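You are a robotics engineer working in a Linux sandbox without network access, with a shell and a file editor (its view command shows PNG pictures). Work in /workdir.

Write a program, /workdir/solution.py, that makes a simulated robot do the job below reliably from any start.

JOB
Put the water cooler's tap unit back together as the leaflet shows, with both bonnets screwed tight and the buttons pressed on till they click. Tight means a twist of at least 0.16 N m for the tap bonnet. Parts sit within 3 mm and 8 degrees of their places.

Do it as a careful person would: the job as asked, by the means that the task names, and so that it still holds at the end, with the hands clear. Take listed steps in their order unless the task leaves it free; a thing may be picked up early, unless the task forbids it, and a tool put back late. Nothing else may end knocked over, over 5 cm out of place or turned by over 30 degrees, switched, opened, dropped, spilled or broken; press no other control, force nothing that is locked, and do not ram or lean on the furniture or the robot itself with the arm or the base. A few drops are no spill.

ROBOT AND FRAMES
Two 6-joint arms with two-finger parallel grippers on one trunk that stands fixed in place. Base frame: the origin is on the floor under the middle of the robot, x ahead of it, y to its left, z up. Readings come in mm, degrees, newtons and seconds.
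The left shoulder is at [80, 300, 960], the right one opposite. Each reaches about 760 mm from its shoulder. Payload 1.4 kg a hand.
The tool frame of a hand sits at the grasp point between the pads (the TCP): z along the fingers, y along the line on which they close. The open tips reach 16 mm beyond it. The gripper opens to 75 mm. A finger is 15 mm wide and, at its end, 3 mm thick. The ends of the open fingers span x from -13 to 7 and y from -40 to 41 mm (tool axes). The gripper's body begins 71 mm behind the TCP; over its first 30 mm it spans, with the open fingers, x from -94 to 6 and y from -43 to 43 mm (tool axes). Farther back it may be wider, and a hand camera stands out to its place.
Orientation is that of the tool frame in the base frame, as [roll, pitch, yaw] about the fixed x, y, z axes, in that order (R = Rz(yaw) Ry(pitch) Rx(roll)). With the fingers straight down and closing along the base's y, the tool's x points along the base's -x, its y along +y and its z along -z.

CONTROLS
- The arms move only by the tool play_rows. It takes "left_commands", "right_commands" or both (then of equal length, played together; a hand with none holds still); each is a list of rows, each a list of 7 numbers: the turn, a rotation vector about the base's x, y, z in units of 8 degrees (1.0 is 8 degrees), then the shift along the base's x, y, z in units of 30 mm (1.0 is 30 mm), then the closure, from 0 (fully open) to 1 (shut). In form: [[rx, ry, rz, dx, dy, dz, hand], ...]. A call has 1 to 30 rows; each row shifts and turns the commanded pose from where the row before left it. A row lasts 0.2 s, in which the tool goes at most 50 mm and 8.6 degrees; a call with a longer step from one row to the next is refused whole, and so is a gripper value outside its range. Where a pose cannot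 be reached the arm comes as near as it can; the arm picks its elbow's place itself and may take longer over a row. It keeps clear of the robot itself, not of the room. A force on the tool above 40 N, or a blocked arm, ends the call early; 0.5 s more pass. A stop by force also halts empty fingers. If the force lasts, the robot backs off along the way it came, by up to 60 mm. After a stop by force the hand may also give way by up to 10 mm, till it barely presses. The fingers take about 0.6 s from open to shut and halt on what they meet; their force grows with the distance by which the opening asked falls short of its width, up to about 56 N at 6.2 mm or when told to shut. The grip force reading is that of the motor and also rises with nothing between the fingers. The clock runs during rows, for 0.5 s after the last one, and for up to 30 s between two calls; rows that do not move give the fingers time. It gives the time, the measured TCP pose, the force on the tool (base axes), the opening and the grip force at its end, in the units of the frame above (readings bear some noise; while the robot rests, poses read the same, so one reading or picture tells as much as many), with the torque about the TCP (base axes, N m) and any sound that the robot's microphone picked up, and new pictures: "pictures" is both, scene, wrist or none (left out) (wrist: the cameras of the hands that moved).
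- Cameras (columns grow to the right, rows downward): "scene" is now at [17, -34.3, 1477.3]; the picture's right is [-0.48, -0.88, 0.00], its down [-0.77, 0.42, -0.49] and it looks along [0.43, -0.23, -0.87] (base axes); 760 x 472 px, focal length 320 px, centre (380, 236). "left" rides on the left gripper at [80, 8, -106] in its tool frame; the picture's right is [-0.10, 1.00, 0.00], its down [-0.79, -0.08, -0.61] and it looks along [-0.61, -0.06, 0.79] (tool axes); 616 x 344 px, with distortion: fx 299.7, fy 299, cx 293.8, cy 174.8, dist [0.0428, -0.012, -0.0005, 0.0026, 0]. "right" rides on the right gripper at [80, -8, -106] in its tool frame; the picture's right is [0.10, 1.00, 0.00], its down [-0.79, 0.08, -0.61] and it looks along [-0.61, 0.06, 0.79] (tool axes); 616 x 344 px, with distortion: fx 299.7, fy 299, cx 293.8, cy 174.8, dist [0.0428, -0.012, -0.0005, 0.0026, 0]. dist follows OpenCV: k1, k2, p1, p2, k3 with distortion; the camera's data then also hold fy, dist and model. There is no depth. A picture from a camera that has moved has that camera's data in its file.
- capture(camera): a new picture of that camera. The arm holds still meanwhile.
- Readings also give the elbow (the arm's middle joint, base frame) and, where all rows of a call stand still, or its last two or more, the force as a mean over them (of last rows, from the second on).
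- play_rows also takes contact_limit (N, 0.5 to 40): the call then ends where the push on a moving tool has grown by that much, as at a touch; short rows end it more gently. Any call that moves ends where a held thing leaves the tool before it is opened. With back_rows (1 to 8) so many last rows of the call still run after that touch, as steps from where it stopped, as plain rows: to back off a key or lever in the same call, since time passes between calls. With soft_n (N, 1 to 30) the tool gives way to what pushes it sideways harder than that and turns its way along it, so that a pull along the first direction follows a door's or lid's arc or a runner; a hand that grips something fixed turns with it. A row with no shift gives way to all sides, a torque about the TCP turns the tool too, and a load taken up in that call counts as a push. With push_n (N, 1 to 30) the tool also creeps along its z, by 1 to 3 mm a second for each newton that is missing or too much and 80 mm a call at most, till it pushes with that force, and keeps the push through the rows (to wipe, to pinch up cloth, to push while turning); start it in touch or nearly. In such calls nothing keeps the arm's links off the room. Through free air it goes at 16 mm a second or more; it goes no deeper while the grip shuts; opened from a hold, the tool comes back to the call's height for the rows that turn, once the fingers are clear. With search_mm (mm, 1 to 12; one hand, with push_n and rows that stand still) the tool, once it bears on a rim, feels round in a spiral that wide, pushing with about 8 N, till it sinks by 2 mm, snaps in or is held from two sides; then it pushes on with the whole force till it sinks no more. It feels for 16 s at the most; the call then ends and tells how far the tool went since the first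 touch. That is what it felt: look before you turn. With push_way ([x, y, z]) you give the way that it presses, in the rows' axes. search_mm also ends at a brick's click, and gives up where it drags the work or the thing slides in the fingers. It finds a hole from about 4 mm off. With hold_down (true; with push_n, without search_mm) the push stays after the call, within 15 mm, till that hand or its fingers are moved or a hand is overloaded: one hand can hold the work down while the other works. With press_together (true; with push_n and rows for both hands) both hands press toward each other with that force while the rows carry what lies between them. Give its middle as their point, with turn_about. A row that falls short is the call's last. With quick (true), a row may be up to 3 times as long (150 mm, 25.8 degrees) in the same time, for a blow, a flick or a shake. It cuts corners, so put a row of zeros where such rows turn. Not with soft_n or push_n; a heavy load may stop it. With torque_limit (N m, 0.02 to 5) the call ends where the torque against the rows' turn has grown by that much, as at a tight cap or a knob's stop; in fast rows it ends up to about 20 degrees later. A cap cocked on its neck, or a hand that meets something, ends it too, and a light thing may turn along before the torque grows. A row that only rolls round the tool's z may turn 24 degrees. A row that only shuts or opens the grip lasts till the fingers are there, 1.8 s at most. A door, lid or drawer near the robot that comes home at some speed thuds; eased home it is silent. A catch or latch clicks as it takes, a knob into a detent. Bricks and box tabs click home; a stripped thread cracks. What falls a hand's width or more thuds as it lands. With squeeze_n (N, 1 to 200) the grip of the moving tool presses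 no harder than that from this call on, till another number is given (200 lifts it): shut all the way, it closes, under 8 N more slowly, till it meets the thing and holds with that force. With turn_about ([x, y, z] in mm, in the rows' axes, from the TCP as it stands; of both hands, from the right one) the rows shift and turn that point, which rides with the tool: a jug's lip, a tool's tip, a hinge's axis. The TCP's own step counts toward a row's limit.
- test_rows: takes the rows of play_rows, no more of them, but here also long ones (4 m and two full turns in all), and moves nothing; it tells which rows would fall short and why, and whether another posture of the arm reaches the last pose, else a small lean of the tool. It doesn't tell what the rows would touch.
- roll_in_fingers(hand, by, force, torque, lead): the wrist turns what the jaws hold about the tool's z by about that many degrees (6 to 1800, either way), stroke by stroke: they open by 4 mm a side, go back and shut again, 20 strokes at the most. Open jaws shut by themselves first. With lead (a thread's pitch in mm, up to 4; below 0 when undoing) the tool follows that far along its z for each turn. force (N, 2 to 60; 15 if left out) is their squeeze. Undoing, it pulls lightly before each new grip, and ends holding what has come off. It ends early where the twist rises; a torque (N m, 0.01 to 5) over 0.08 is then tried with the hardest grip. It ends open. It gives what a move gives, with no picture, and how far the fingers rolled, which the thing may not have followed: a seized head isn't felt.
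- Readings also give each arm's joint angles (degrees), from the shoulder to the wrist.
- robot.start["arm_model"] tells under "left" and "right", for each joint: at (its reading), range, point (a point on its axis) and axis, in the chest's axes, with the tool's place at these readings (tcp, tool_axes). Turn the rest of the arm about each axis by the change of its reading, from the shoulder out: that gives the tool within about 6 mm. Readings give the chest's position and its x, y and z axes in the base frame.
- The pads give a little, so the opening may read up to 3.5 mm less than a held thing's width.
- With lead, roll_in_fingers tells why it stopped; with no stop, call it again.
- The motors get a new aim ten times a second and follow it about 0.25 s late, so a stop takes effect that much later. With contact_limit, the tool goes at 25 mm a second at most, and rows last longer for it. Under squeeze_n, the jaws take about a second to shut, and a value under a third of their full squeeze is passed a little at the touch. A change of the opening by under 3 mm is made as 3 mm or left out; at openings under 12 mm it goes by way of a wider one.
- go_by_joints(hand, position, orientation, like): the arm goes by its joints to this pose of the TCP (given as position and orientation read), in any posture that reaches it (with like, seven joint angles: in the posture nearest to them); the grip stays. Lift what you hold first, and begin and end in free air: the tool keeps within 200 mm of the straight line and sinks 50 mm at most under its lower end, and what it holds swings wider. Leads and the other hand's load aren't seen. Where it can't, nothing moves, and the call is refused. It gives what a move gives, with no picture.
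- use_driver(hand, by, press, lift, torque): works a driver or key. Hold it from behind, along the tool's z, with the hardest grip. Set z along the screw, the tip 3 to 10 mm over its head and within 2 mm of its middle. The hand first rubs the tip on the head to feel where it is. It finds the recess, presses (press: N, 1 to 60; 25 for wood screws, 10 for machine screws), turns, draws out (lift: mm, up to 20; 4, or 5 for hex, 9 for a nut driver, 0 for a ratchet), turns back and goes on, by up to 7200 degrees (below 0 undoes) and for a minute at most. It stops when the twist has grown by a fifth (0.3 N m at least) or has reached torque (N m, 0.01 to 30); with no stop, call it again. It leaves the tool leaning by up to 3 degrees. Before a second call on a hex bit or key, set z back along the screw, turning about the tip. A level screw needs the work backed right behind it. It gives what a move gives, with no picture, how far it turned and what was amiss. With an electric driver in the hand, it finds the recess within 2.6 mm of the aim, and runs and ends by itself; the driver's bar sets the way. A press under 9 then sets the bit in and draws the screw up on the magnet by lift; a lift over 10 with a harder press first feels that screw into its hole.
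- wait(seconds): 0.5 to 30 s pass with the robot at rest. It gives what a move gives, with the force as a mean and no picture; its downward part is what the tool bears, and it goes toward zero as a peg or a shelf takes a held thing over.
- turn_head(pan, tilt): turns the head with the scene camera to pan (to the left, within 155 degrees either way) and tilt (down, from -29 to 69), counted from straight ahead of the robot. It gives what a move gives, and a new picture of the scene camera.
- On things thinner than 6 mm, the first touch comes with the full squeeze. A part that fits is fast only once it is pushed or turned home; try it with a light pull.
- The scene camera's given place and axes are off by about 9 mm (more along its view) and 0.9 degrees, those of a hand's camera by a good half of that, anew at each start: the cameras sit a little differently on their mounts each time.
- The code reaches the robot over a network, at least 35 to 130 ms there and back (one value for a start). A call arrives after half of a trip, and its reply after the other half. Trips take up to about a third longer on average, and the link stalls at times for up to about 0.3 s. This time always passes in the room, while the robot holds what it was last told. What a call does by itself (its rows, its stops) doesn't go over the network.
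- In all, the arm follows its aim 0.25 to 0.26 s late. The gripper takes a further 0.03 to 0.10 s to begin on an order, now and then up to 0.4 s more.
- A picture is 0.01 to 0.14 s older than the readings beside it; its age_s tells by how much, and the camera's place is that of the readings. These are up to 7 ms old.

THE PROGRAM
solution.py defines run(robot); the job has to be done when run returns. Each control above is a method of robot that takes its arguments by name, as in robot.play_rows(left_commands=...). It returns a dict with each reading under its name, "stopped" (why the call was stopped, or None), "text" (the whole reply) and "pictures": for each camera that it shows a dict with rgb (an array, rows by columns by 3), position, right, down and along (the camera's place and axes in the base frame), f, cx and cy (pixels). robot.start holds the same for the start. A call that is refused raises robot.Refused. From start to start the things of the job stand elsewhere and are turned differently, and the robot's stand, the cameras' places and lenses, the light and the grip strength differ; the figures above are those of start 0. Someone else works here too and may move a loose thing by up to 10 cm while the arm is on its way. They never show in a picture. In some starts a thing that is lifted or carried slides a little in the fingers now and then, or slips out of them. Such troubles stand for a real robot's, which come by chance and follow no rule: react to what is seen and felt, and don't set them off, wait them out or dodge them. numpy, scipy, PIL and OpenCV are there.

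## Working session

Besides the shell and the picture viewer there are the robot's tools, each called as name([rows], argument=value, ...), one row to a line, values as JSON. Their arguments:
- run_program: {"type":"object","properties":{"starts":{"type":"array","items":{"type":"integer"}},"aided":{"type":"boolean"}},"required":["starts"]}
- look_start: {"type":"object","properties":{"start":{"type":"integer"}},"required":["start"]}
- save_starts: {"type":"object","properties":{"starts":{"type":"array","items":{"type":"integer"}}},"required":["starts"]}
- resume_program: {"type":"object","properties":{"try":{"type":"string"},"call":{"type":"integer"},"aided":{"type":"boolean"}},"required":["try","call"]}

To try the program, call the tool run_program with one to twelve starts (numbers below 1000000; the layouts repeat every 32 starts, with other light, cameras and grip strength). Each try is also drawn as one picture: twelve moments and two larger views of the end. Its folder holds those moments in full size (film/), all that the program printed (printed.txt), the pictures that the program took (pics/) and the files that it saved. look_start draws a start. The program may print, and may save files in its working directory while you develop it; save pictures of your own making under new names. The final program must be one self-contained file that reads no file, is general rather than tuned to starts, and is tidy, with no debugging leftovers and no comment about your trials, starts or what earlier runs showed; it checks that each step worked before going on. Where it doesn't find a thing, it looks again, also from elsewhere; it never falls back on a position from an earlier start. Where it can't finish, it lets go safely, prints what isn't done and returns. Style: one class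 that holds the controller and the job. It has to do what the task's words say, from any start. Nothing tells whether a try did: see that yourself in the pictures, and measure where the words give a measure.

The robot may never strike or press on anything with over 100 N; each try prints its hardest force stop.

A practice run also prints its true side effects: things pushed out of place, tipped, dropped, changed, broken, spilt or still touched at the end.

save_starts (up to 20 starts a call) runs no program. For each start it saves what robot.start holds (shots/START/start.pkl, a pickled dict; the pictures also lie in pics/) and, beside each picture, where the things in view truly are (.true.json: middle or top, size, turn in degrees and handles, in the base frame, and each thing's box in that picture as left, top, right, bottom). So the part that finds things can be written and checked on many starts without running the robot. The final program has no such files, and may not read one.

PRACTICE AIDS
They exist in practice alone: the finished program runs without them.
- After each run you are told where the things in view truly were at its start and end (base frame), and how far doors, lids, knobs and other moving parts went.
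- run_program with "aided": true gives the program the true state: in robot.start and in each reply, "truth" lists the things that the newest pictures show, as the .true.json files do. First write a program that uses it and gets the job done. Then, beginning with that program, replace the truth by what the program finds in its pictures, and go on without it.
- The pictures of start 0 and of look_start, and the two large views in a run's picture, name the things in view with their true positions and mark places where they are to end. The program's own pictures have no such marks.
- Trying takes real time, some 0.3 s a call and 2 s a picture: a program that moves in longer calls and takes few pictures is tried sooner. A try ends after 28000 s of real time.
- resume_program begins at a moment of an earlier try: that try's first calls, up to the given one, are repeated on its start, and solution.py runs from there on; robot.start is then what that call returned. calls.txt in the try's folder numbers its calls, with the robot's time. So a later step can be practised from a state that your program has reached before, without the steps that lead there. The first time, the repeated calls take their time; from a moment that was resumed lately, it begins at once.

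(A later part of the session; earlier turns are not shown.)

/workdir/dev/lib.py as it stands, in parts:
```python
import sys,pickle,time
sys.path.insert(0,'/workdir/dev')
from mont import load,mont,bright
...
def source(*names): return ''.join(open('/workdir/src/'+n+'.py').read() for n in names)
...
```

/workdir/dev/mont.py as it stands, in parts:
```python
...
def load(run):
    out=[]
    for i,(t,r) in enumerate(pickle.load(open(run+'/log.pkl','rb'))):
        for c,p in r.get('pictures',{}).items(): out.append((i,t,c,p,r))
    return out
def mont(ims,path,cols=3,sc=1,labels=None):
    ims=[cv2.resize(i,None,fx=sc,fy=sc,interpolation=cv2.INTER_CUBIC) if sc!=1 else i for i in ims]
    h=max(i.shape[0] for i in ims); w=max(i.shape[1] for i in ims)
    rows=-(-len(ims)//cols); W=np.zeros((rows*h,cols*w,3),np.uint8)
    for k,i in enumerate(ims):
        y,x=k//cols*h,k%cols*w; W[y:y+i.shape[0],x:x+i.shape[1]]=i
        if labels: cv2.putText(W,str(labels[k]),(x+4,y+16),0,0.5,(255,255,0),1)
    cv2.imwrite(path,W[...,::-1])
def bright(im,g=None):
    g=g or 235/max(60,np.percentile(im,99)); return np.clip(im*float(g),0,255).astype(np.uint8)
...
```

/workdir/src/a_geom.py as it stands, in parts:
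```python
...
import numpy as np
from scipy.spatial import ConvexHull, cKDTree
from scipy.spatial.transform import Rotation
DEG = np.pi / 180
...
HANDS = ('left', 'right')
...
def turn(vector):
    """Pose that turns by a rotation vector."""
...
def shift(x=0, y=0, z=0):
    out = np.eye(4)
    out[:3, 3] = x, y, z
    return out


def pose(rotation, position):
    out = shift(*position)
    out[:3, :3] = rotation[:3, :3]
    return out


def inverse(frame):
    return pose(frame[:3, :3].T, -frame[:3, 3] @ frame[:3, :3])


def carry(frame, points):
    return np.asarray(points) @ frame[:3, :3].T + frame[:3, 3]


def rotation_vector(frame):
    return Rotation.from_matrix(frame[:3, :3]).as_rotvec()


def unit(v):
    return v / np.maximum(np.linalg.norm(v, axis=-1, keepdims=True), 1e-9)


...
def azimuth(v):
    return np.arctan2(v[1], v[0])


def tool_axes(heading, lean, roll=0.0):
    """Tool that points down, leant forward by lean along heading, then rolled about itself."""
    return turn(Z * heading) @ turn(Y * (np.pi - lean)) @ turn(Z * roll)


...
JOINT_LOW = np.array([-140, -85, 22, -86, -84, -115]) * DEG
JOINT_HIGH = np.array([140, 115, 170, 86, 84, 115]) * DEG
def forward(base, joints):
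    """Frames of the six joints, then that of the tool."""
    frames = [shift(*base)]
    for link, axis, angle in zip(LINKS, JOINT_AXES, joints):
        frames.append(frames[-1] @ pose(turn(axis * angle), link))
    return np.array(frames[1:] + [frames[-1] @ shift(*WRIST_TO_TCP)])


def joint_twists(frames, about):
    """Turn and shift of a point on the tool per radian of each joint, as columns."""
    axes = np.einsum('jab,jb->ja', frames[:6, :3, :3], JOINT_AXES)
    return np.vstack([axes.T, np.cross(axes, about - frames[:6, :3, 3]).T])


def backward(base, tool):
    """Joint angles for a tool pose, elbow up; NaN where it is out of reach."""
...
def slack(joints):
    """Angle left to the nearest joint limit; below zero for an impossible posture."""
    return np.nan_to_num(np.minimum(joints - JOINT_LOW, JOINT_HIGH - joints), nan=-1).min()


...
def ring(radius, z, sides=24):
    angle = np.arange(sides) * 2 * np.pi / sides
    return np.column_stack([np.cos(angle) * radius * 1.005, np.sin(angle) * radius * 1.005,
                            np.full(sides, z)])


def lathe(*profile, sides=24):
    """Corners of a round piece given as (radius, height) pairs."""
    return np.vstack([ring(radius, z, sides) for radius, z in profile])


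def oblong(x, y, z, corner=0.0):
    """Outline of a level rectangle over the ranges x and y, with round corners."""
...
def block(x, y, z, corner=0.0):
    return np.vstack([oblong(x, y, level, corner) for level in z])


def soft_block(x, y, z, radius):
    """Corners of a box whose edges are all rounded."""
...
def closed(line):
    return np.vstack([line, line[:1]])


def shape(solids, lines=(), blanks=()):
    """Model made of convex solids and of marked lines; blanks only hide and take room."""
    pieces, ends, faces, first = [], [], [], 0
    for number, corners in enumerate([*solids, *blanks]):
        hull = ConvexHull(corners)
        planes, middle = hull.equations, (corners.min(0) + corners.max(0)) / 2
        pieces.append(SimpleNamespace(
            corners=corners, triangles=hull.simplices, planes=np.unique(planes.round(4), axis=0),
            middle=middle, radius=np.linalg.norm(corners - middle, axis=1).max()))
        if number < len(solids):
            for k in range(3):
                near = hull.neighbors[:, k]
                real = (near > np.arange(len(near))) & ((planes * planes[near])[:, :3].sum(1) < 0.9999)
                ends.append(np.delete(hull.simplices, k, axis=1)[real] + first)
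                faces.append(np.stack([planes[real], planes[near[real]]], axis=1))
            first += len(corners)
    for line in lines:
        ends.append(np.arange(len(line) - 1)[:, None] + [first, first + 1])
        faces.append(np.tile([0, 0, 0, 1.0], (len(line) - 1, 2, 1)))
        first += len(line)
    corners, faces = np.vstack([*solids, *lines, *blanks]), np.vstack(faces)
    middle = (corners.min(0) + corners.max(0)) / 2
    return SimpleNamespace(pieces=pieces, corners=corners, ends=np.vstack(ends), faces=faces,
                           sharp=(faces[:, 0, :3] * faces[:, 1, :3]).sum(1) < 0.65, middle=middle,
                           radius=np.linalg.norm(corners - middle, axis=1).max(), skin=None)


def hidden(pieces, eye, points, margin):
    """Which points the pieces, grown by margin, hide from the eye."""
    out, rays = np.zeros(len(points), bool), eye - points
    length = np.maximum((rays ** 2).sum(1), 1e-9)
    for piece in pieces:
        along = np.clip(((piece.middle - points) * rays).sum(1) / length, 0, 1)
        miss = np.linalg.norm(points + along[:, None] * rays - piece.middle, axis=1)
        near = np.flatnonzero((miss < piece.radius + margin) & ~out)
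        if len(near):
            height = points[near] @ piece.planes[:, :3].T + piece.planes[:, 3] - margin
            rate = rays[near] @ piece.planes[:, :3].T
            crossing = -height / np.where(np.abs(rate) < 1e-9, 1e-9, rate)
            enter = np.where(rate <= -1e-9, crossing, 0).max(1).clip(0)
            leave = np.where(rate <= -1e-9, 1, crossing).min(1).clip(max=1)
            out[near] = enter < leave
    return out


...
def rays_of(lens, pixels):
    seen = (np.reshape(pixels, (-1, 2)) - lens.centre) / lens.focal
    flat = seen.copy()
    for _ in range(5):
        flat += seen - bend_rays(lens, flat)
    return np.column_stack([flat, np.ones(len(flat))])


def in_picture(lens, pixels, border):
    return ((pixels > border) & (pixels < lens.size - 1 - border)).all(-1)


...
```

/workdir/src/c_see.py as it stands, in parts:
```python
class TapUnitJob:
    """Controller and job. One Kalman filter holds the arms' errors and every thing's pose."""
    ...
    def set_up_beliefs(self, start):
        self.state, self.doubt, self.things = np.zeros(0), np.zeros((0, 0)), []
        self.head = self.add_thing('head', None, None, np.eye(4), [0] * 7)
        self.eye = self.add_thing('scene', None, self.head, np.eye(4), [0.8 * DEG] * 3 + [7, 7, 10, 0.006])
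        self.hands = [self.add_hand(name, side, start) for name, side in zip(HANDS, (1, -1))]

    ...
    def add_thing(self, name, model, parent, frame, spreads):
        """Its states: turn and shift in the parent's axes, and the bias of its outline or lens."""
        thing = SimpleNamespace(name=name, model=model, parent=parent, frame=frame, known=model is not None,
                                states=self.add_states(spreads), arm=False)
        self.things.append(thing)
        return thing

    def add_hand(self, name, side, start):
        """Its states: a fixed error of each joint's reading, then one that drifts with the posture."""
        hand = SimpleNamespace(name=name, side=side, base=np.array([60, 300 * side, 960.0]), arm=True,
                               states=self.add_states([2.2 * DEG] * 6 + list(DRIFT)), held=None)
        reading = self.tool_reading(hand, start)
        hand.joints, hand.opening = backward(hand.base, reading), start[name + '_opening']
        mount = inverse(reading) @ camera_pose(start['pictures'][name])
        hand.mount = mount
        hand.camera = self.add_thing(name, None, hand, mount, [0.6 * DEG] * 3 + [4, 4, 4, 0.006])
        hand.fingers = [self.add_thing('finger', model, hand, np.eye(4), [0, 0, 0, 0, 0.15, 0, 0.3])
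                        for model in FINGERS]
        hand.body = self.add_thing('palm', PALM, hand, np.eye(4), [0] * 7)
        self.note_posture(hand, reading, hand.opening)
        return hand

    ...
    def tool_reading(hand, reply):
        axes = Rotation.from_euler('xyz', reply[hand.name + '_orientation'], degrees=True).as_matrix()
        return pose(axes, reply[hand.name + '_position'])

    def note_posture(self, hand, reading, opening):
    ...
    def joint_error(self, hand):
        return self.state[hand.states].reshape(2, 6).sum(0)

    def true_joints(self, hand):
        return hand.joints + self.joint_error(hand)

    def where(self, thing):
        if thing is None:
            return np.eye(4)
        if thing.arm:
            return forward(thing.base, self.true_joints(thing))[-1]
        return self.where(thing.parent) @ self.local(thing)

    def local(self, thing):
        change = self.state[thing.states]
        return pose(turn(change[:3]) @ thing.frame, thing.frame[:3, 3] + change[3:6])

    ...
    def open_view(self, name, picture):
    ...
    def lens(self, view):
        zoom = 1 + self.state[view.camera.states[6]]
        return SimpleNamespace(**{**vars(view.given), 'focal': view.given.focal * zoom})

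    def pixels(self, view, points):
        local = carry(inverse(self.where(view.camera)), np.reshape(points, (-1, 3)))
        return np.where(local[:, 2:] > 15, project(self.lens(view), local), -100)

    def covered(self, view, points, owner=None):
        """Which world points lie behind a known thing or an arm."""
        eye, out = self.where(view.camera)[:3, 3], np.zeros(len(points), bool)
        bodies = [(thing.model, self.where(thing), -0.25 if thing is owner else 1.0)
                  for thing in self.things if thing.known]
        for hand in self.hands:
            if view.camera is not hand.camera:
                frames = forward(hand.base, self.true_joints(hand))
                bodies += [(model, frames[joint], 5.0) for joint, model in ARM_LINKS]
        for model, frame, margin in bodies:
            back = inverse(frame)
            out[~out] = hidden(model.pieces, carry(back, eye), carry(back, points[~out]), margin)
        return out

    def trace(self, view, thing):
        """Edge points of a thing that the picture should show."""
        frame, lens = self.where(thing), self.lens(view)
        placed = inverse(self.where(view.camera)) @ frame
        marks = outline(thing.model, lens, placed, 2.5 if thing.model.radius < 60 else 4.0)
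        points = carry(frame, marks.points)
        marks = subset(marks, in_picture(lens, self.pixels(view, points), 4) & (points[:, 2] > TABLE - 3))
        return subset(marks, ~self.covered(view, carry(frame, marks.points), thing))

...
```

View /tmp/a.png

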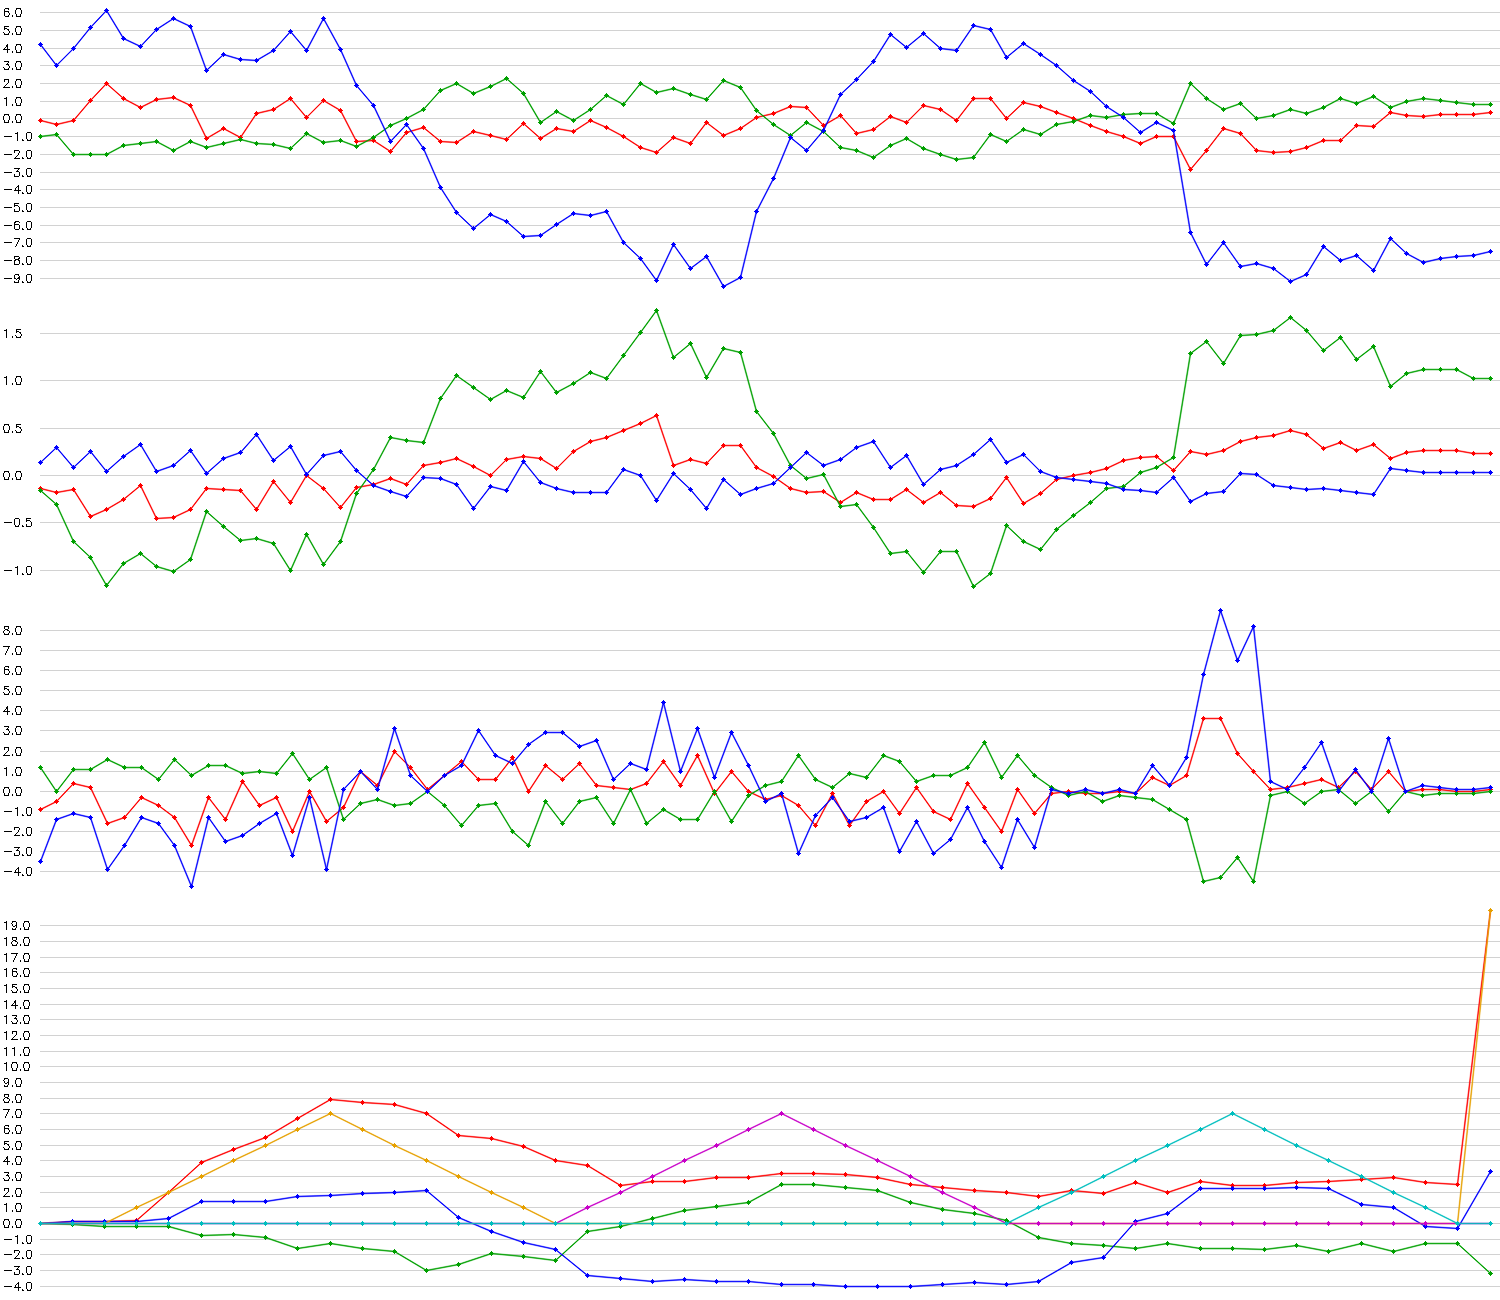

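```bash
cd /workdir
cat > /tmp/t.py <<'E'
import sys,json; sys.path.insert(0,'/workdir/dev')
from lib import *
exec(source('a_geom','b_models_dev','c_see'))
st=pickle.load(open('/workdir/shots/13/start.pkl','rb'))
j=TapUnitJob(); j.set_up_beliefs(st)
U=j.add_thing('unit',UNIT,None,shift(393.5,30,740),[0,0,0.001*DEG,0.03,0.03,0,0.0])
M=j.add_thing('mat',MAT,None,shift(393.5,30,740),[0,0,0,0,0,0,0.0])
O=shift(393.5,30,740)
boxes=[(O,(101,300),(-215,215),(0,100)),(O@shift(100,0,100)@turn(Y*29*DEG),(0,8),(-210,210),(0,303)),(O,(-182,55),(-541,-449),(0,130)),(O,(-10,110),(440,540),(0,80)),(np.eye(4),(-100,150),(-450,450),(870,890)),(O,(330,340),(-900,900),(0,300))]
def draw(v):
    im=cv2.resize(bright(v.rgb),None,fx=1.5,fy=1.5,interpolation=cv2.INTER_CUBIC)
    for k,(T,x,y,z) in enumerate(boxes):
        c=block(x,y,z)
        for a,b in [(0,1),(1,2),(2,3),(3,0),(4,5),(5,6),(6,7),(7,4),(0,4),(1,5),(2,6),(3,7)]:
            u=j.pixels(v,carry(T,np.linspace(c[a],c[b],60)))
            for p in u[in_picture(v.given,u,0)]: cv2.circle(im,tuple((p*1.5).astype(int).tolist()),1,[(255,0,0),(0,255,0),(255,255,0),(0,255,255),(255,0,255),(255,128,0)][k],-1)
    return im if v.camera.name=='scene' else np.ascontiguousarray(im[::-1,::-1])
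L=load('/workdir/runs/005_start13'); ims={}
for k,(i,t,c,p,r) in enumerate(L):
    if c!='scene': j.hands[HANDS.index(c)].opening=r[c+'_opening']
    v=j.open_view(c,p); s=j.fit(v,[U,M],need=0.2)
    if k in(0,3,5,18,20,19): ims[k]=draw(v)
ims[0]=ims[0][60:576,100:1024]
mont(list(ims.values()),'/tmp/a.png',2,1,list(ims))
E
python3 /tmp/t.py
```

```text
(no output)
```

View /tmp/a.png

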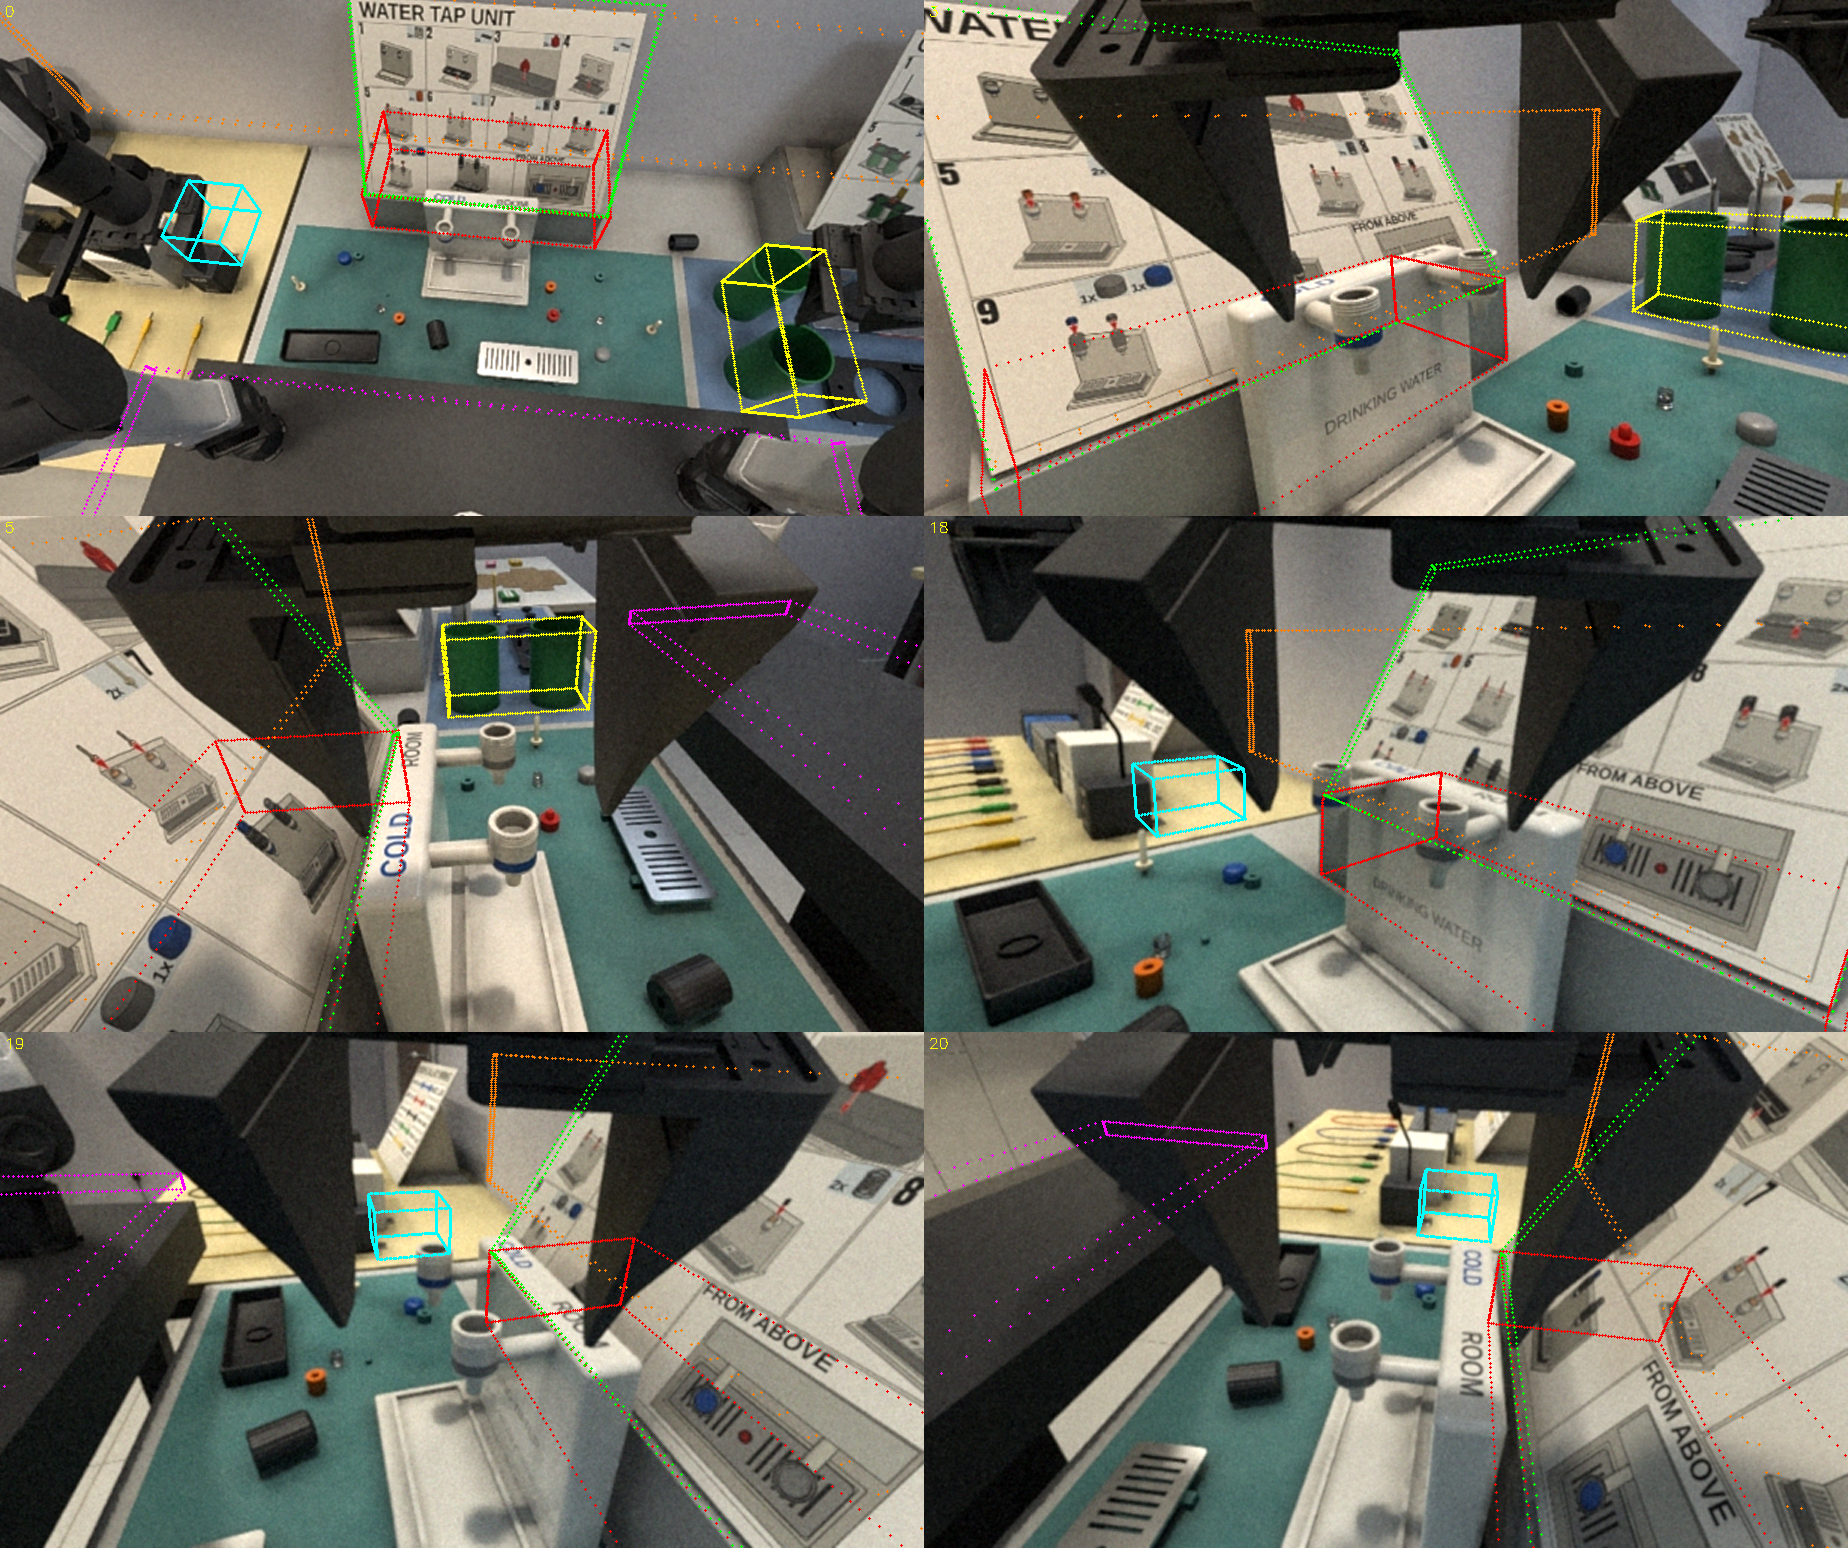

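```bash
cd /workdir && cat >> /tmp/t.py <<'E'
j=TapUnitJob(); j.set_up_beliefs(st)
U=j.add_thing('unit',UNIT,None,shift(393.5,30,740),[0,0,0.001*DEG,0.03,0.03,0,0.0])
M=j.add_thing('mat',MAT,None,shift(393.5,30,740),[0,0,0,0,0,0,0.0]); C={}
for k,(i,t,c,p,r) in enumerate(L):
    if c!='scene': j.hands[HANDS.index(c)].opening=r[c+'_opening']
    v=j.open_view(c,p); s=j.fit(v,[U,M],need=0.2); C[k]=(j.where(v.camera),j.lens(v))
pan={0:(0,0),3:(924,0),5:(0,516),18:(924,516),19:(0,1032),20:(924,1032)}
def ray(k,x,y):
    x-=pan[k][0]; y-=pan[k][1]
    u=np.array([x+100,y+60])/1.5 if k==0 else np.array([615-x/1.5,343-y/1.5])
    T,l=C[k]; return T[:3,3],unit(T[:3,:3]@rays_of(l,u)[0])
def tri(*obs):
    A=np.zeros((3,3));b=np.zeros(3)
    for o in obs:
        e,d=ray(*o); Q=np.eye(3)-np.outer(d,d); A+=Q; b+=Q@e
    return np.linalg.solve(A,b)
def onz(o,z): e,d=ray(*o); return e+d*(z-e[2])/d[2]
o=np.array([393.5,30,740])
c=tri((0,197,360),(19,190,1204)); print('plate corner',c,onz((0,788,411),c[2]))
e,d=ray(19,205,1246); print('plate low',e+d*(c[1]-e[1])/d[1])
print('mic box',[onz(a,740)-o for a in((0,238,290),(18,1092,840),(18,1160,828),(20,1381,1222),(20,1425,1224))])
print('mic head',tri((18,1099,693),(20,1395,1108))-o,'box top',tri((18,1088,788),(20,1381,1183))-o)
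print('right pedestal',[onz(a,740)-o for a in((3,1600,285),(0,735,165))],tri((0,790,147),(5,391,641))-o)
print('table back',onz((0,330,150),740)-o, 'table front',onz((19,163,1420),740)-o,onz((5,770,910),740)-o)
E
python3 /tmp/t.py
```

```text
plate corner [168.48 401.18 864.44] [ 188.46 -405.67  864.44]
plate low [169.36 401.18 807.58]
mic box [array([-60.1 , 428.88,   0.  ]), array([-75.18, 466.99,   0.  ]), array([  1.68, 463.6 ,   0.  ]), array([-75.68, 473.93,   0.  ]), array([  0.67, 482.05,   0.  ])]
mic head [-53.91 463.96 189.31] box top [-74.51 465.89  71.5 ]
right pedestal [array([ 137.09, -526.86,    0.  ]), array([ 340.75, -515.66,    0.  ])] [ 160.14 -458.89  166.53]
table back [281.8  343.27   0.  ] table front [-226.62  129.33    0.  ] [-235.21  -18.33    0.  ]
```

```bash
cd /workdir && python3 - <<'E'
s=open('src/a_geom.py').read()
a=s.index('def shape('); b=s.index('def hidden(')
s=s[:a]+'''def convex(corners):
    hull, middle = ConvexHull(corners), (corners.min(0) + corners.max(0)) / 2
    return SimpleNamespace(corners=corners, hull=hull, planes=np.unique(hull.equations.round(4), axis=0),
                           middle=middle, radius=np.linalg.norm(corners - middle, axis=1).max())


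def shape(solids, lines=(), blanks=(), walls=None):
    """Model of convex solids, which show edges, marked lines, and blanks, which show none.

    A hollow thing gives the walls that really take up room and hide other things.
    """
    pieces, ends, faces, first = [convex(corners) for corners in [*solids, *blanks]], [], [], 0
    for piece in pieces[:len(solids)]:
        planes = piece.hull.equations
        for k, near in enumerate(piece.hull.neighbors.T):
            real = (near > np.arange(len(near))) & ((planes * planes[near])[:, :3].sum(1) < 0.9999)
            ends.append(np.delete(piece.hull.simplices, k, axis=1)[real] + first)
            faces.append(np.stack([planes[real], planes[near[real]]], axis=1))
        first += len(piece.corners)
    for line in lines:
        ends.append(np.arange(len(line) - 1)[:, None] + [first, first + 1])
        faces.append(np.tile([0, 0, 0, 1.0], (len(line) - 1, 2, 1)))
        first += len(line)
    corners, faces = np.vstack([*solids, *lines, *blanks]), np.vstack(faces)
    middle = (corners.min(0) + corners.max(0)) / 2
    return SimpleNamespace(pieces=pieces, walls=[convex(wall) for wall in walls] if walls else pieces,
                           corners=corners, ends=np.vstack(ends), faces=faces, middle=middle,
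                           sharp=(faces[:, 0, :3] * faces[:, 1, :3]).sum(1) < 0.65,
                           radius=np.linalg.norm(corners - middle, axis=1).max())


def skin(pieces, spacing):
    """Points spread over the surface of convex pieces."""
    points = []
    for piece in pieces:
        for a, b, c in piece.corners[piece.hull.simplices]:
            count = int(2 * max(np.linalg.norm([a - b, b - c, c - a], axis=1)) / spacing) + 1
            u, v = np.mgrid[:count + 1, :count + 1].reshape(2, -1, 1) / count
            points.append((a + u * (b - a) + v * (c - a))[(u + v)[:, 0] < 1.001])
    points = np.vstack(points)
    points = points[np.argsort(-np.linalg.norm(points - points.mean(0), axis=1))]
    return points[np.unique(np.floor(points / spacing).astype(int), axis=0, return_index=True)[1]]


def bounds(frame, corners):
    """Obstacle round the corners: its inverse pose, half sizes and the radius of its upright edges."""
    middle, half = (corners.min(0) + corners.max(0)) / 2, np.ptp(corners, axis=0) / 2
    is_round = np.linalg.norm((corners - middle)[:, :2], axis=1).max() < 1.05 * half[:2].min()
    return np.r_[inverse(frame @ shift(*middle))[:3].ravel(), half, half[:2].min() * is_round]


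def distances(obstacles, points):
    """Signed distance from each obstacle to each point."""
    back, corner = obstacles[:, :12].reshape(-1, 3, 4), obstacles[:, 15:]
    x, y, z = (np.abs(back[..., :3] @ points.T + back[..., 3:]) - obstacles[:, 12:15, None]).swapaxes(0, 1)
    x, y = x + corner, y + corner
    flat = np.hypot(x.clip(0), y.clip(0)) + np.maximum(x, y).clip(max=0) - corner
    return np.hypot(flat.clip(0), z.clip(0)) + np.maximum(flat, z).clip(max=0)


'''+s[b:]
s=s.replace("from scipy.spatial import ConvexHull, cKDTree","from scipy.spatial import ConvexHull")
open('src/a_geom.py','w').write(s)

s=open('src/c_see.py').read()
a=s.index('        bodies = [(thing.model'); b=s.index('    def trace(')
s=s[:a]+'''        for thing in self.things:
            if thing.known:
                back = inverse(self.where(thing))
                pieces, margin = (thing.model.pieces, -0.25) if thing is owner else (thing.model.walls, 0.8)
                out[~out] = hidden(pieces, carry(back, eye), carry(back, points[~out]), margin)
        for hand in self.hands:
            if view.camera is not hand.camera:
                rays, centres = (eye - points)[:, None], arm_balls(forward(hand.base, self.true_joints(hand)))
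                along = (((centres - points[:, None]) * rays).sum(2) / (rays ** 2).sum(2)).clip(0, 1)
                miss = np.linalg.norm(points[:, None] + along[..., None] * rays - centres, axis=2)
                out |= (miss < ARM_BALLS[:, 4]).any(1)
        return out

'''+s[b:]
s=s.replace("2.5 if thing.model.radius < 60 else 4.0","2.5 if thing.model.radius < 80 else 4.0")
s=s.replace("[0.6 * DEG] * 3 + [4, 4, 4, 0.006])","[0.5 * DEG] * 3 + [4, 4, 5.5, 0.004])")
s=s.replace("[0, 0, 0, 0, 0.15, 0, 0.3]","[0, 0, 0, 0, 0.15, 0, 0]")
open('src/c_see.py','w').write(s)
E
cat > src/b_models.py <<'E'


# ---------------------------------------------------------------- models
# A thing's origin is the middle of its foot, z up. The unit's origin is under its pan's middle,
# x towards its back wall.

TAP_SPACING, TAP_TOP = 52.1, 178.0


def finger_shape(side):
    outer = np.array([[6.3, 0.6, 15.9], [7.3, 2.2, 12.4], [5.9, 7.7, -9.6], [6.5, 9.7, -17.6],
                      [6.3, 16.3, -32.6], [6.3, 21, -43.6]])
    inner = np.array([[-2.2, 0, 15.6], [-7.4, 0, 12.4], [-20.7, 0.2, -2.6], [-34.7, 1.25, -17.6],
                      [-46.5, 2, -30.6], [-52, 2.6, -35.6]])
    cuts = np.stack([outer, inner, outer * [1, 0, 1] + inner * Y, inner + 2.5 * Y], axis=1)
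    blanks = [np.vstack(cuts[:3]), np.vstack(cuts[2:]),
              np.vstack([cuts[5], block((-94, 6), (2, 27), (-70, -60))])]
    return shape([], [np.vstack([outer[::-1], inner]) * [1, side, 1]], [b * [1, side, 1] for b in blanks])


def unit_shape():
    solids = [soft_block((-48.3, 81.7), (-100, 100), (-20, 12.2), 3.3),
              soft_block((46, 80.2), (-95.3, 95.3), (0, 168.1), 6)]
    lines = [oblong((-29.8, 29.8), (-85.8, 85.8), 17.8), oblong((-33.9, 33.9), (-89.9, 89.9), 17.8)]
    blanks = []
    for side in (1, -1):
        tap = shift(y=side * TAP_SPACING)
        solids += [carry(tap, lathe((13, 151.9), (13.3, TAP_TOP))),
                   carry(tap, lathe((4.1, 131.9), (6.5, 153), sides=16))]
        lines += [carry(tap, ring(9.3, TAP_TOP)), carry(tap, ring(13.1, 159))]
        blanks.append(carry(tap @ shift(z=160) @ turn(Y * np.pi / 2), lathe((6.5, 12), (6.5, 48), sides=8)))
    return shape(solids, [closed(line) for line in lines], blanks)


def pan_shape():
    walls = [block((-29, 29), (-85, 85), (0, 2))]
    for side in (1, -1):
        walls += [block((26.7 * side, 29 * side), (-85, 85), (0, 23.5)),
                  block((-29, 29), (82.7 * side, 85 * side), (0, 23.5))]
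    body = np.vstack([oblong((-28.3, 28.3), (-84.2, 84.2), 0, 4.5), oblong((-29, 29), (-85, 85), 23.5, 4.5)])
    return shape([body], [closed(oblong((-26.7, 26.7), (-82.7, 82.7), 23.5, 3))], walls=walls)


def grille_shape():
    slots = [oblong((-18.9, 18.9), (side * (18 + 9 * k) - 1.85, side * (18 + 9 * k) + 1.85), 9)
             for k in range(7) for side in (1, -1)]
    lines = [closed(line) for line in [ring(6, 9), oblong((-29.1, 29.1), (-85.2, 85.2), 9, 5.3), *slots]]
    return shape([], lines, [block((-29, 29), (-85, 85), (7, 9), 5.3), block((-26, 26), (-82, 82), (0, 7))])


FINGERS = [finger_shape(side) for side in (1, -1)]
PALM = shape([block((-94, 6), (-45, 45), (-101, -62))],
             blanks=[block((-60, 6), (-56, 56), (-72, -56)), block((0, 90), (-16, 16), (-128, -112)),
                     block((72, 99), (-22, 22), (-134, -107))])
UNIT = unit_shape()
MAT = shape([], [closed(oblong((-223.5, 91.5), (-380, 380), 0))])
SHAPES = {
    'pan': pan_shape(),
    'float': shape([lathe((10.9, 0), (10.9, 13.6)), lathe((5, 13), (5, 21.2), (3.5, 23.7), sides=16)]),
    'grille': grille_shape(),
    'seal': shape([lathe((7.4, 0), (8.7, 2), (9.05, 21.8))], [closed(ring(3.35, 21.8))]),
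    'plunger': shape([lathe((8.55, 11), (8.55, 14.9)), lathe((3.5, 14), (3.5, 50.2), (2.3, 52.9), sides=16),
                      lathe((1.9, 0), (2.9, 2.6), (2.9, 12), sides=16)]),
    'spring': shape([lathe((5.8, -0.2), (6.35, 1), (6.35, 16), (5.5, 17.3))]),
    'bonnet': shape([lathe((17.3, 0), (17.3, 41.7), (14.7, 46), sides=32)],
                    [closed(ring(14.4, 0)), closed(ring(4.2, 46))]),
    'button': shape([lathe((12.85, 0), (12.8, 13.1), (11.25, 15), (5, 16.7))]),
}

# Balls that cover the arm up to the gripper: joint, centre in that joint's frame, radius.
ARM_BALLS = np.array([[1, 0, 0, z, 48] for z in range(0, 265, 44)]
                     + [[2, -min(z, 60), 0, z, 40] for z in range(35, 246, 35)]
                     + [[3, -50, 0, 35, 38], [3, -55, 0, 74, 42], [4, 0, 0, -5, 42], [4, 0, 0, 40, 40]], float)
MOUNT_PLATE = block((-200, 172), (-405, 405), (798, 864))
HEAD_POST = block((-60, 60), (-45, 45), (860, 1500))
# Kept clear, in the mat's frame: the table, the wall, the leaflet and its stand, the next workplaces.
SURROUNDINGS = [(np.eye(4), block((-260, 400), (-1500, 1500), (-60, 0))),
                (np.eye(4), block((285, 400), (-1500, 1500), (0, 900))),
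                (np.eye(4), block((100, 300), (-213, 213), (0, 100))),
                (shift(98, 0, 100) @ turn(Y * 29 * DEG), block((0, 120), (-214, 214), (0, 306))),
                (np.eye(4), block((-110, 60), (455, 1200), (0, 205))),
                (np.eye(4), block((-260, 300), (440, 1200), (0, 15))),
                (np.eye(4), block((-260, 58), (-1200, -447), (0, 135))),
                (np.eye(4), block((90, 300), (-1200, -490), (0, 400)))]


def arm_balls(frames):
    joints = frames[ARM_BALLS[:, 0].astype(int)]
    return np.einsum('nab,nb->na', joints[:, :3, :3], ARM_BALLS[:, 1:4]) + joints[:, :3, 3]


DRIFT = np.array([0.12, 0.12, 0.12, 0.25, 0.3, 0.25]) * DEG
STIFFNESS = np.array([80, 80, 80, 10, 10, 10]) * 1000.0
FRICTION = np.array([0.22, 0.55, 0.45, 0.36, 0.3, 0.3]) * DEG
E
cat > src/d_move.py <<'E'

    # ------------------------------------------------------------ room to move

    def obstacles(self, hand, without=()):
        """All that this hand's arm must not touch."""
        mat = self.where(self.mat)
        boxes = [bounds(mat @ frame, corners) for frame, corners in SURROUNDINGS]
        boxes += [bounds(np.eye(4), MOUNT_PLATE), bounds(np.eye(4), HEAD_POST)]
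        for thing in self.things:
            if thing.known and thing.parent is not hand and not any(thing is other for other in without):
                frame = self.where(thing)
                boxes += [bounds(frame, piece.corners) for piece in thing.model.walls]
        other = self.other(hand)
        for centre, radius in zip(arm_balls(forward(other.base, self.true_joints(other))), ARM_BALLS[:, 4]):
            boxes.append(bounds(shift(*centre), lathe((radius, -radius), (radius, radius), sides=4)))
        return np.array(boxes)

    def other(self, hand):
        return self.hands[hand is self.hands[0]]

    def hand_points(self, opening, load=None, grasp=None):
        """Surface of the hand and its load in the tool's frame, each point with the room it needs."""
        tip, rest, palm = self.skins['hand']
        finger = np.vstack([tip, rest]) + [0, opening / 2, 0, 0]
        points = [finger, finger * [1, -1, 1, 1], palm]
        if load is not None:
            surface = carry(self.local(load) if grasp is None else grasp, self.skins[load.kind])
            points.append(np.pad(surface, ((0, 0), (0, 1))))
        return np.vstack(points)

    def clearance(self, hand, joints, points, obstacles, enough=40.0):
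        frames = forward(hand.base, joints)
        arm = (distances(obstacles, arm_balls(frames)[3:]) - ARM_BALLS[3:, 4]).min()
        middle = (points[:, :3].min(0) + points[:, :3].max(0)) / 2
        size = np.linalg.norm(points[:, :3] - middle, axis=1).max()
        near = distances(obstacles, carry(frames[-1], [middle]))[:, 0] < size + enough
        if arm < 0 or not near.any():
            return min(arm, enough)
        return min(arm, enough, (distances(obstacles[near], carry(frames[-1], points[:, :3])) - points[:, 3]).min())

    def reach(self, hand, frame):
        """True joint angles for a tool pose, or None."""
        joints = backward(hand.base, frame)
        return joints if slack(joints - self.joint_error(hand)) > 0 else None

    def way_is_free(self, hand, start, goal, points, obstacles, margins):
        """Walks a straight line of joint angles in strides that the clearance allows."""
        sweep = max(np.abs(goal - start) @ [750, 750, 500, 320, 250, 130], 1)
        share = 0
        while share < 1:
            need = min(margins[0] + 0.08 * share * sweep, margins[1] + 0.08 * (1 - share) * sweep, 22)
            room = self.clearance(hand, start + share * (goal - start), points, obstacles, 70)
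            if room < need:
                return False
            share += max(1.5 * (room - need), 12) / sweep
        return True

    def find_way(self, hand, goal):
        """Corners of a free way from the present joint angles to the goal, or None."""
        start, obstacles = self.true_joints(hand), self.obstacles(hand)
        points, random = self.hand_points(hand.opening, hand.held), np.random.default_rng(1)
        ends = [self.clearance(hand, joints, points, obstacles) - 3 for joints in (start, goal)]
        if self.way_is_free(hand, start, goal, points, obstacles, ends):
            return [goal]
        trees = [[([start], ends[0])], [([goal], ends[1])]]
        for attempt in range(500):
            mine, theirs = trees[attempt % 2], trees[1 - attempt % 2]
            path, margin = mine[random.integers(len(mine)) if attempt > 30 else 0]
            via = path[-1] + random.uniform(0, 0.7) * (theirs[0][0][0] - path[-1])
            via = via + (random.normal(0, [12, 14, 14, 20, 12, 15]) - [0, 14, 8, 0, 0, 0]) * DEG * random.uniform(0.3, 1.6)
            if (slack(via) < 3 * DEG or self.clearance(hand, via, points, obstacles) < 25
                    or not self.way_is_free(hand, path[-1], via, points, obstacles, (margin, 22))):
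                continue
            mine.append((path + [via], 22))
            for rest, last in sorted(theirs, key=lambda node: len(node[0]) + np.linalg.norm(node[0][-1] - via))[:4]:
                if self.way_is_free(hand, via, rest[-1], points, obstacles, (22, last)):
                    way = path + [via] + rest[::-1]
                    return (way[::-1] if attempt % 2 else way)[1:]
        return None

    # ------------------------------------------------------------ moving

    def set_up_motion(self, start):
        def padded(points, room):
            return np.pad(points, ((0, 0), (0, 1)), constant_values=room)

        tip, *rest = FINGERS[0].pieces
        self.skins = {kind: skin(model.walls, 10 if model.radius > 50 else 6) for kind, model in SHAPES.items()}
        self.skins['hand'] = padded(skin([tip], 4), 0), padded(skin(rest, 12), 2), padded(skin(PALM.pieces, 16), 4)
        for hand in self.hands:
            hand.command, hand.closure = self.tool_reading(hand, start), 0.0
            hand.sag, hand.friction = np.zeros(6), FRICTION.copy()
        self.reply = start

    def take_reply(self, reply):
        self.reply = reply
        for hand in self.hands:
            self.note_posture(hand, self.tool_reading(hand, reply), reply[hand.name + '_opening'])
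        return reply

    def play(self, hand, aims, **options):
        """Sends joint aims as rows. Returns whether all of them ran."""
        steps, last = [], backward(hand.base, hand.command)
        for aim in aims:
            count = int(np.nan_to_num(np.abs(aim - last) @ [750, 750, 500, 250, 200, 320]) / 100) + 1
            steps += list(np.linspace(np.where(np.isnan(last), aim, last), aim, count + 1)[1:])
            last = aim
        rows = []
        for aim in steps:
            frame = forward(hand.base, aim)[-1]
            row = np.r_[rotation_vector(frame @ inverse(hand.command)) / DEG / 8, (frame - hand.command)[:3, 3] / 30]
            parts = int(max(np.linalg.norm(row[:3]), np.linalg.norm(row[3:]) / 1.5)) + 1
            rows += [[*map(float, row / parts), hand.closure]] * parts
            hand.command = frame
        self.sounds = ''
        for first in range(0, len(rows), 30):
            reply = self.take_reply(self.robot.play_rows(**{hand.name + '_commands': rows[first:first + 30]}, **options))
            self.sounds += str(reply.get('sound', ''))
            if reply['stopped'] or 'commanded pose is now' in reply['text'] or 'out of reach' in reply['text']:
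                hand.command = self.tool_reading(hand, reply)
                return False
        return True

    def follow(self, hand, path, learn=0.4, force=None, **options):
        """Runs along true joint angles, leading each joint by its friction and by the force wanted."""
        path = np.array([self.true_joints(hand), *path])
        steps = np.diff(path, axis=0)
        way = np.tanh(steps / (0.03 * DEG)) * (np.ptp(path, axis=0) > 0.1 * DEG)
        aims = path[1:] - self.joint_error(hand) + hand.sag + way * hand.friction
        if force is not None:
            aims += force * np.linspace(0, 1, len(aims) + 1)[1:, None]
        aims = aims.clip(JOINT_LOW - 2 * DEG, JOINT_HIGH + 2 * DEG)
        done = self.play(hand, aims, **options)
        if done and learn:
            lag = aims[-1] - hand.joints - hand.sag - way[-1] * hand.friction
            lag = lag.clip(-DEG, DEG) * (np.abs(way[-1]) > 0.9)
            hand.sag += learn * lag
            hand.friction = (hand.friction + 0.12 * lag * way[-1]).clip(0.4 * FRICTION, 2.2 * FRICTION)
        return done

    def travel(self, hand, frame):
        """Goes to a tool pose by a free way. Returns whether it got there."""
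        goal = self.reach(hand, frame)
        way = None if goal is None else self.find_way(hand, goal)
        if way is None:
            return False
        path, last = [], self.true_joints(hand)
        for corner in way:
            count = int(np.abs(corner - last) @ [750, 750, 500, 250, 200, 320] / (45 if hand.held else 70)) + 2
            eased = (1 - np.cos(np.linspace(0, np.pi, count + 1)[1:, None])) / 2
            path, last = path + list(last + (0.6 * eased + 0.4 * np.linspace(0, 1, count + 1)[1:, None]) * (corner - last)), corner
        return self.follow(hand, path, learn=0.6)

    def line(self, hand, goal, start=None, about=(0, 0, 0), stride=6.0):
        """Joint angles along a straight line of a point on the tool."""
        start = self.where(hand) if start is None else start
        first, last = carry(start, about), carry(goal, about)
        spin = rotation_vector(goal @ inverse(start))
        count = int(max(np.linalg.norm(last - first), 90 * np.linalg.norm(spin)) / stride) + 1
        return [backward(hand.base, pose(turn(share * spin) @ start, first + share * (last - first))
                         @ shift(*-np.array(about))) for share in np.linspace(0, 1, count + 1)[1:]]

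    def glide(self, hand, goal, about=(0, 0, 0), stride=6.0, **options):
        path = self.line(hand, goal, about=about, stride=stride)
        return not np.isnan(path).any() and self.follow(hand, path, **options)

    def miss(self, hand, goal, about):
        here = self.where(hand)
        return np.r_[rotation_vector(goal @ inverse(here)), carry(goal, about) - carry(here, about)]

    def nudge(self, hand, goal, about, allowed, **options):
        """Small move with as few joints as will do, since each joint that slips adds its own error."""
        joints, scale = self.true_joints(hand), np.array(allowed) * [DEG, DEG, DEG, 1, 1, 1]
        frames = forward(hand.base, joints)
        rates = joint_twists(frames, carry(frames[-1], about)) / scale[:, None]
        wanted, options_by_cost = self.miss(hand, goal, about) / scale, []
        for pattern in range(1, 64):
            used = pattern >> np.arange(6) & 1 > 0
            step = np.zeros(6)
            step[used] = np.linalg.lstsq(rates[:, used], wanted, rcond=1e-4)[0]
            scatter = used * np.where(np.abs(step) < 0.25 * DEG, 0.17, 0.12) * DEG
            cost = ((rates @ step - wanted) ** 2).sum() + ((rates * scatter) ** 2).sum()
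            options_by_cost.append((cost + 100 * (slack(hand.joints + step) < -DEG), pattern, step))
        step = min(options_by_cost)[2]
        count = int(np.linalg.norm(wanted[3:] * scale[3:]) / 5) + 1
        return self.follow(hand, joints + np.linspace(0, 1, count + 1)[1:, None] * step, **options)

    def settle(self, hand, goal, about=(0, 0, 0), allowed=(1, 1, 1.5, 0.7, 0.7, 1), tries=8):
        """Nudges till the tool's turn (degrees) and a point's place miss by no more than allowed."""
        scale = np.array(allowed) * [DEG, DEG, DEG, 1, 1, 1]
        for attempt in range(tries + 1):
            miss = np.abs(self.miss(hand, goal, about) / scale).max()
            if miss < 1 + 0.06 * attempt:
                return True
            if attempt == tries or not self.nudge(hand, goal, about, allowed):
                return False

    def set_opening(self, hand, opening, **options):
        hand.closure = float(np.clip(1 - opening / 75, 0, 1))
        rows = [[0.0] * 6 + [hand.closure]] * 2
        return self.take_reply(self.robot.play_rows(**{hand.name + '_commands': rows}, **options))

    def look(self, camera):
        return self.open_view(camera.name, self.robot.capture(camera=camera.name)['pictures'][camera.name])
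E
cat > dev/build.py <<'E'
import sys
names=['a_geom','b_models','c_see','d_move','e_find','f_job']
import os
s=''.join(open(f'/workdir/src/{n}.py').read() for n in names if os.path.exists(f'/workdir/src/{n}.py'))
for t in sys.argv[1:]: s+='\n\n'+open(f'/workdir/dev/{t}.py').read()
open('/workdir/solution.py','w').write(s); compile(s,'solution.py','exec'); print(len(s.split('\n')),'lines')
E
cat > dev/x_settle.py <<'E'
import pickle,time
np.set_printoptions(precision=2,suppress=True,linewidth=200)
def run(robot):
    j=TapUnitJob(); j.robot=robot; j.set_up_beliefs(robot.start); j.set_up_motion(robot.start)
    T={t['name']:t for t in robot.start['truth']}; g=T['drip grille']['centre']; O=shift(g[0]+175-16.5,g[1]+105,740)
    j.unit=j.add_thing('unit',UNIT,None,O,[0,0,1*DEG,1,1,0,0]); j.mat=j.add_thing('mat',MAT,None,O,[0,0,.1*DEG,1,1,0,0])
    rng=np.random.default_rng(0); t0=time.time()
    for h in j.hands:
        print(j.travel(h,pose(tool_axes(h.side*40*DEG,10*DEG),[280,h.side*480,1040])))
    for h in j.hands:
        for k in range(10):
            p=carry(O,[-40,h.side*52,250]) if k%2 else carry(O,[-120,h.side*200,120]); p=p+rng.uniform(-15,15,3)
            G=pose(tool_axes(azimuth(p-h.base),(50 if k%2 else 35)*DEG),p)
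            if not j.travel(h,G): print('no way'); continue
            print(h.name,k,'arrive',j.miss(h,G,(0,0,10))*[57,57,57,1,1,1])
            for dz,al in((-10,(1,1,1.5,.7,.7,1.5)),(-18,(1.5,1.5,2,.4,.4,1)),(-24,(2,2,2,.4,.4,1))):
                G2=shift(z=dz)@G; out=[]
                for i in range(6):
                    j.nudge(h,G2,(0,0,10),al); m=j.miss(h,G2,(0,0,10))*[57,57,57,1,1,1]; out.append(m[3:])
                    if np.abs(m/al).max()<1: break
                print('     ',dz,len(out),*out,m[:3])
            print('      sag',h.sag/DEG,'fr',h.friction/DEG)
        j.travel(h,pose(tool_axes(h.side*40*DEG,10*DEG),[280,h.side*480,1040]))
    print('real',time.time()-t0)
E
python3 dev/build.py x_settle
```

```text
911 lines
```

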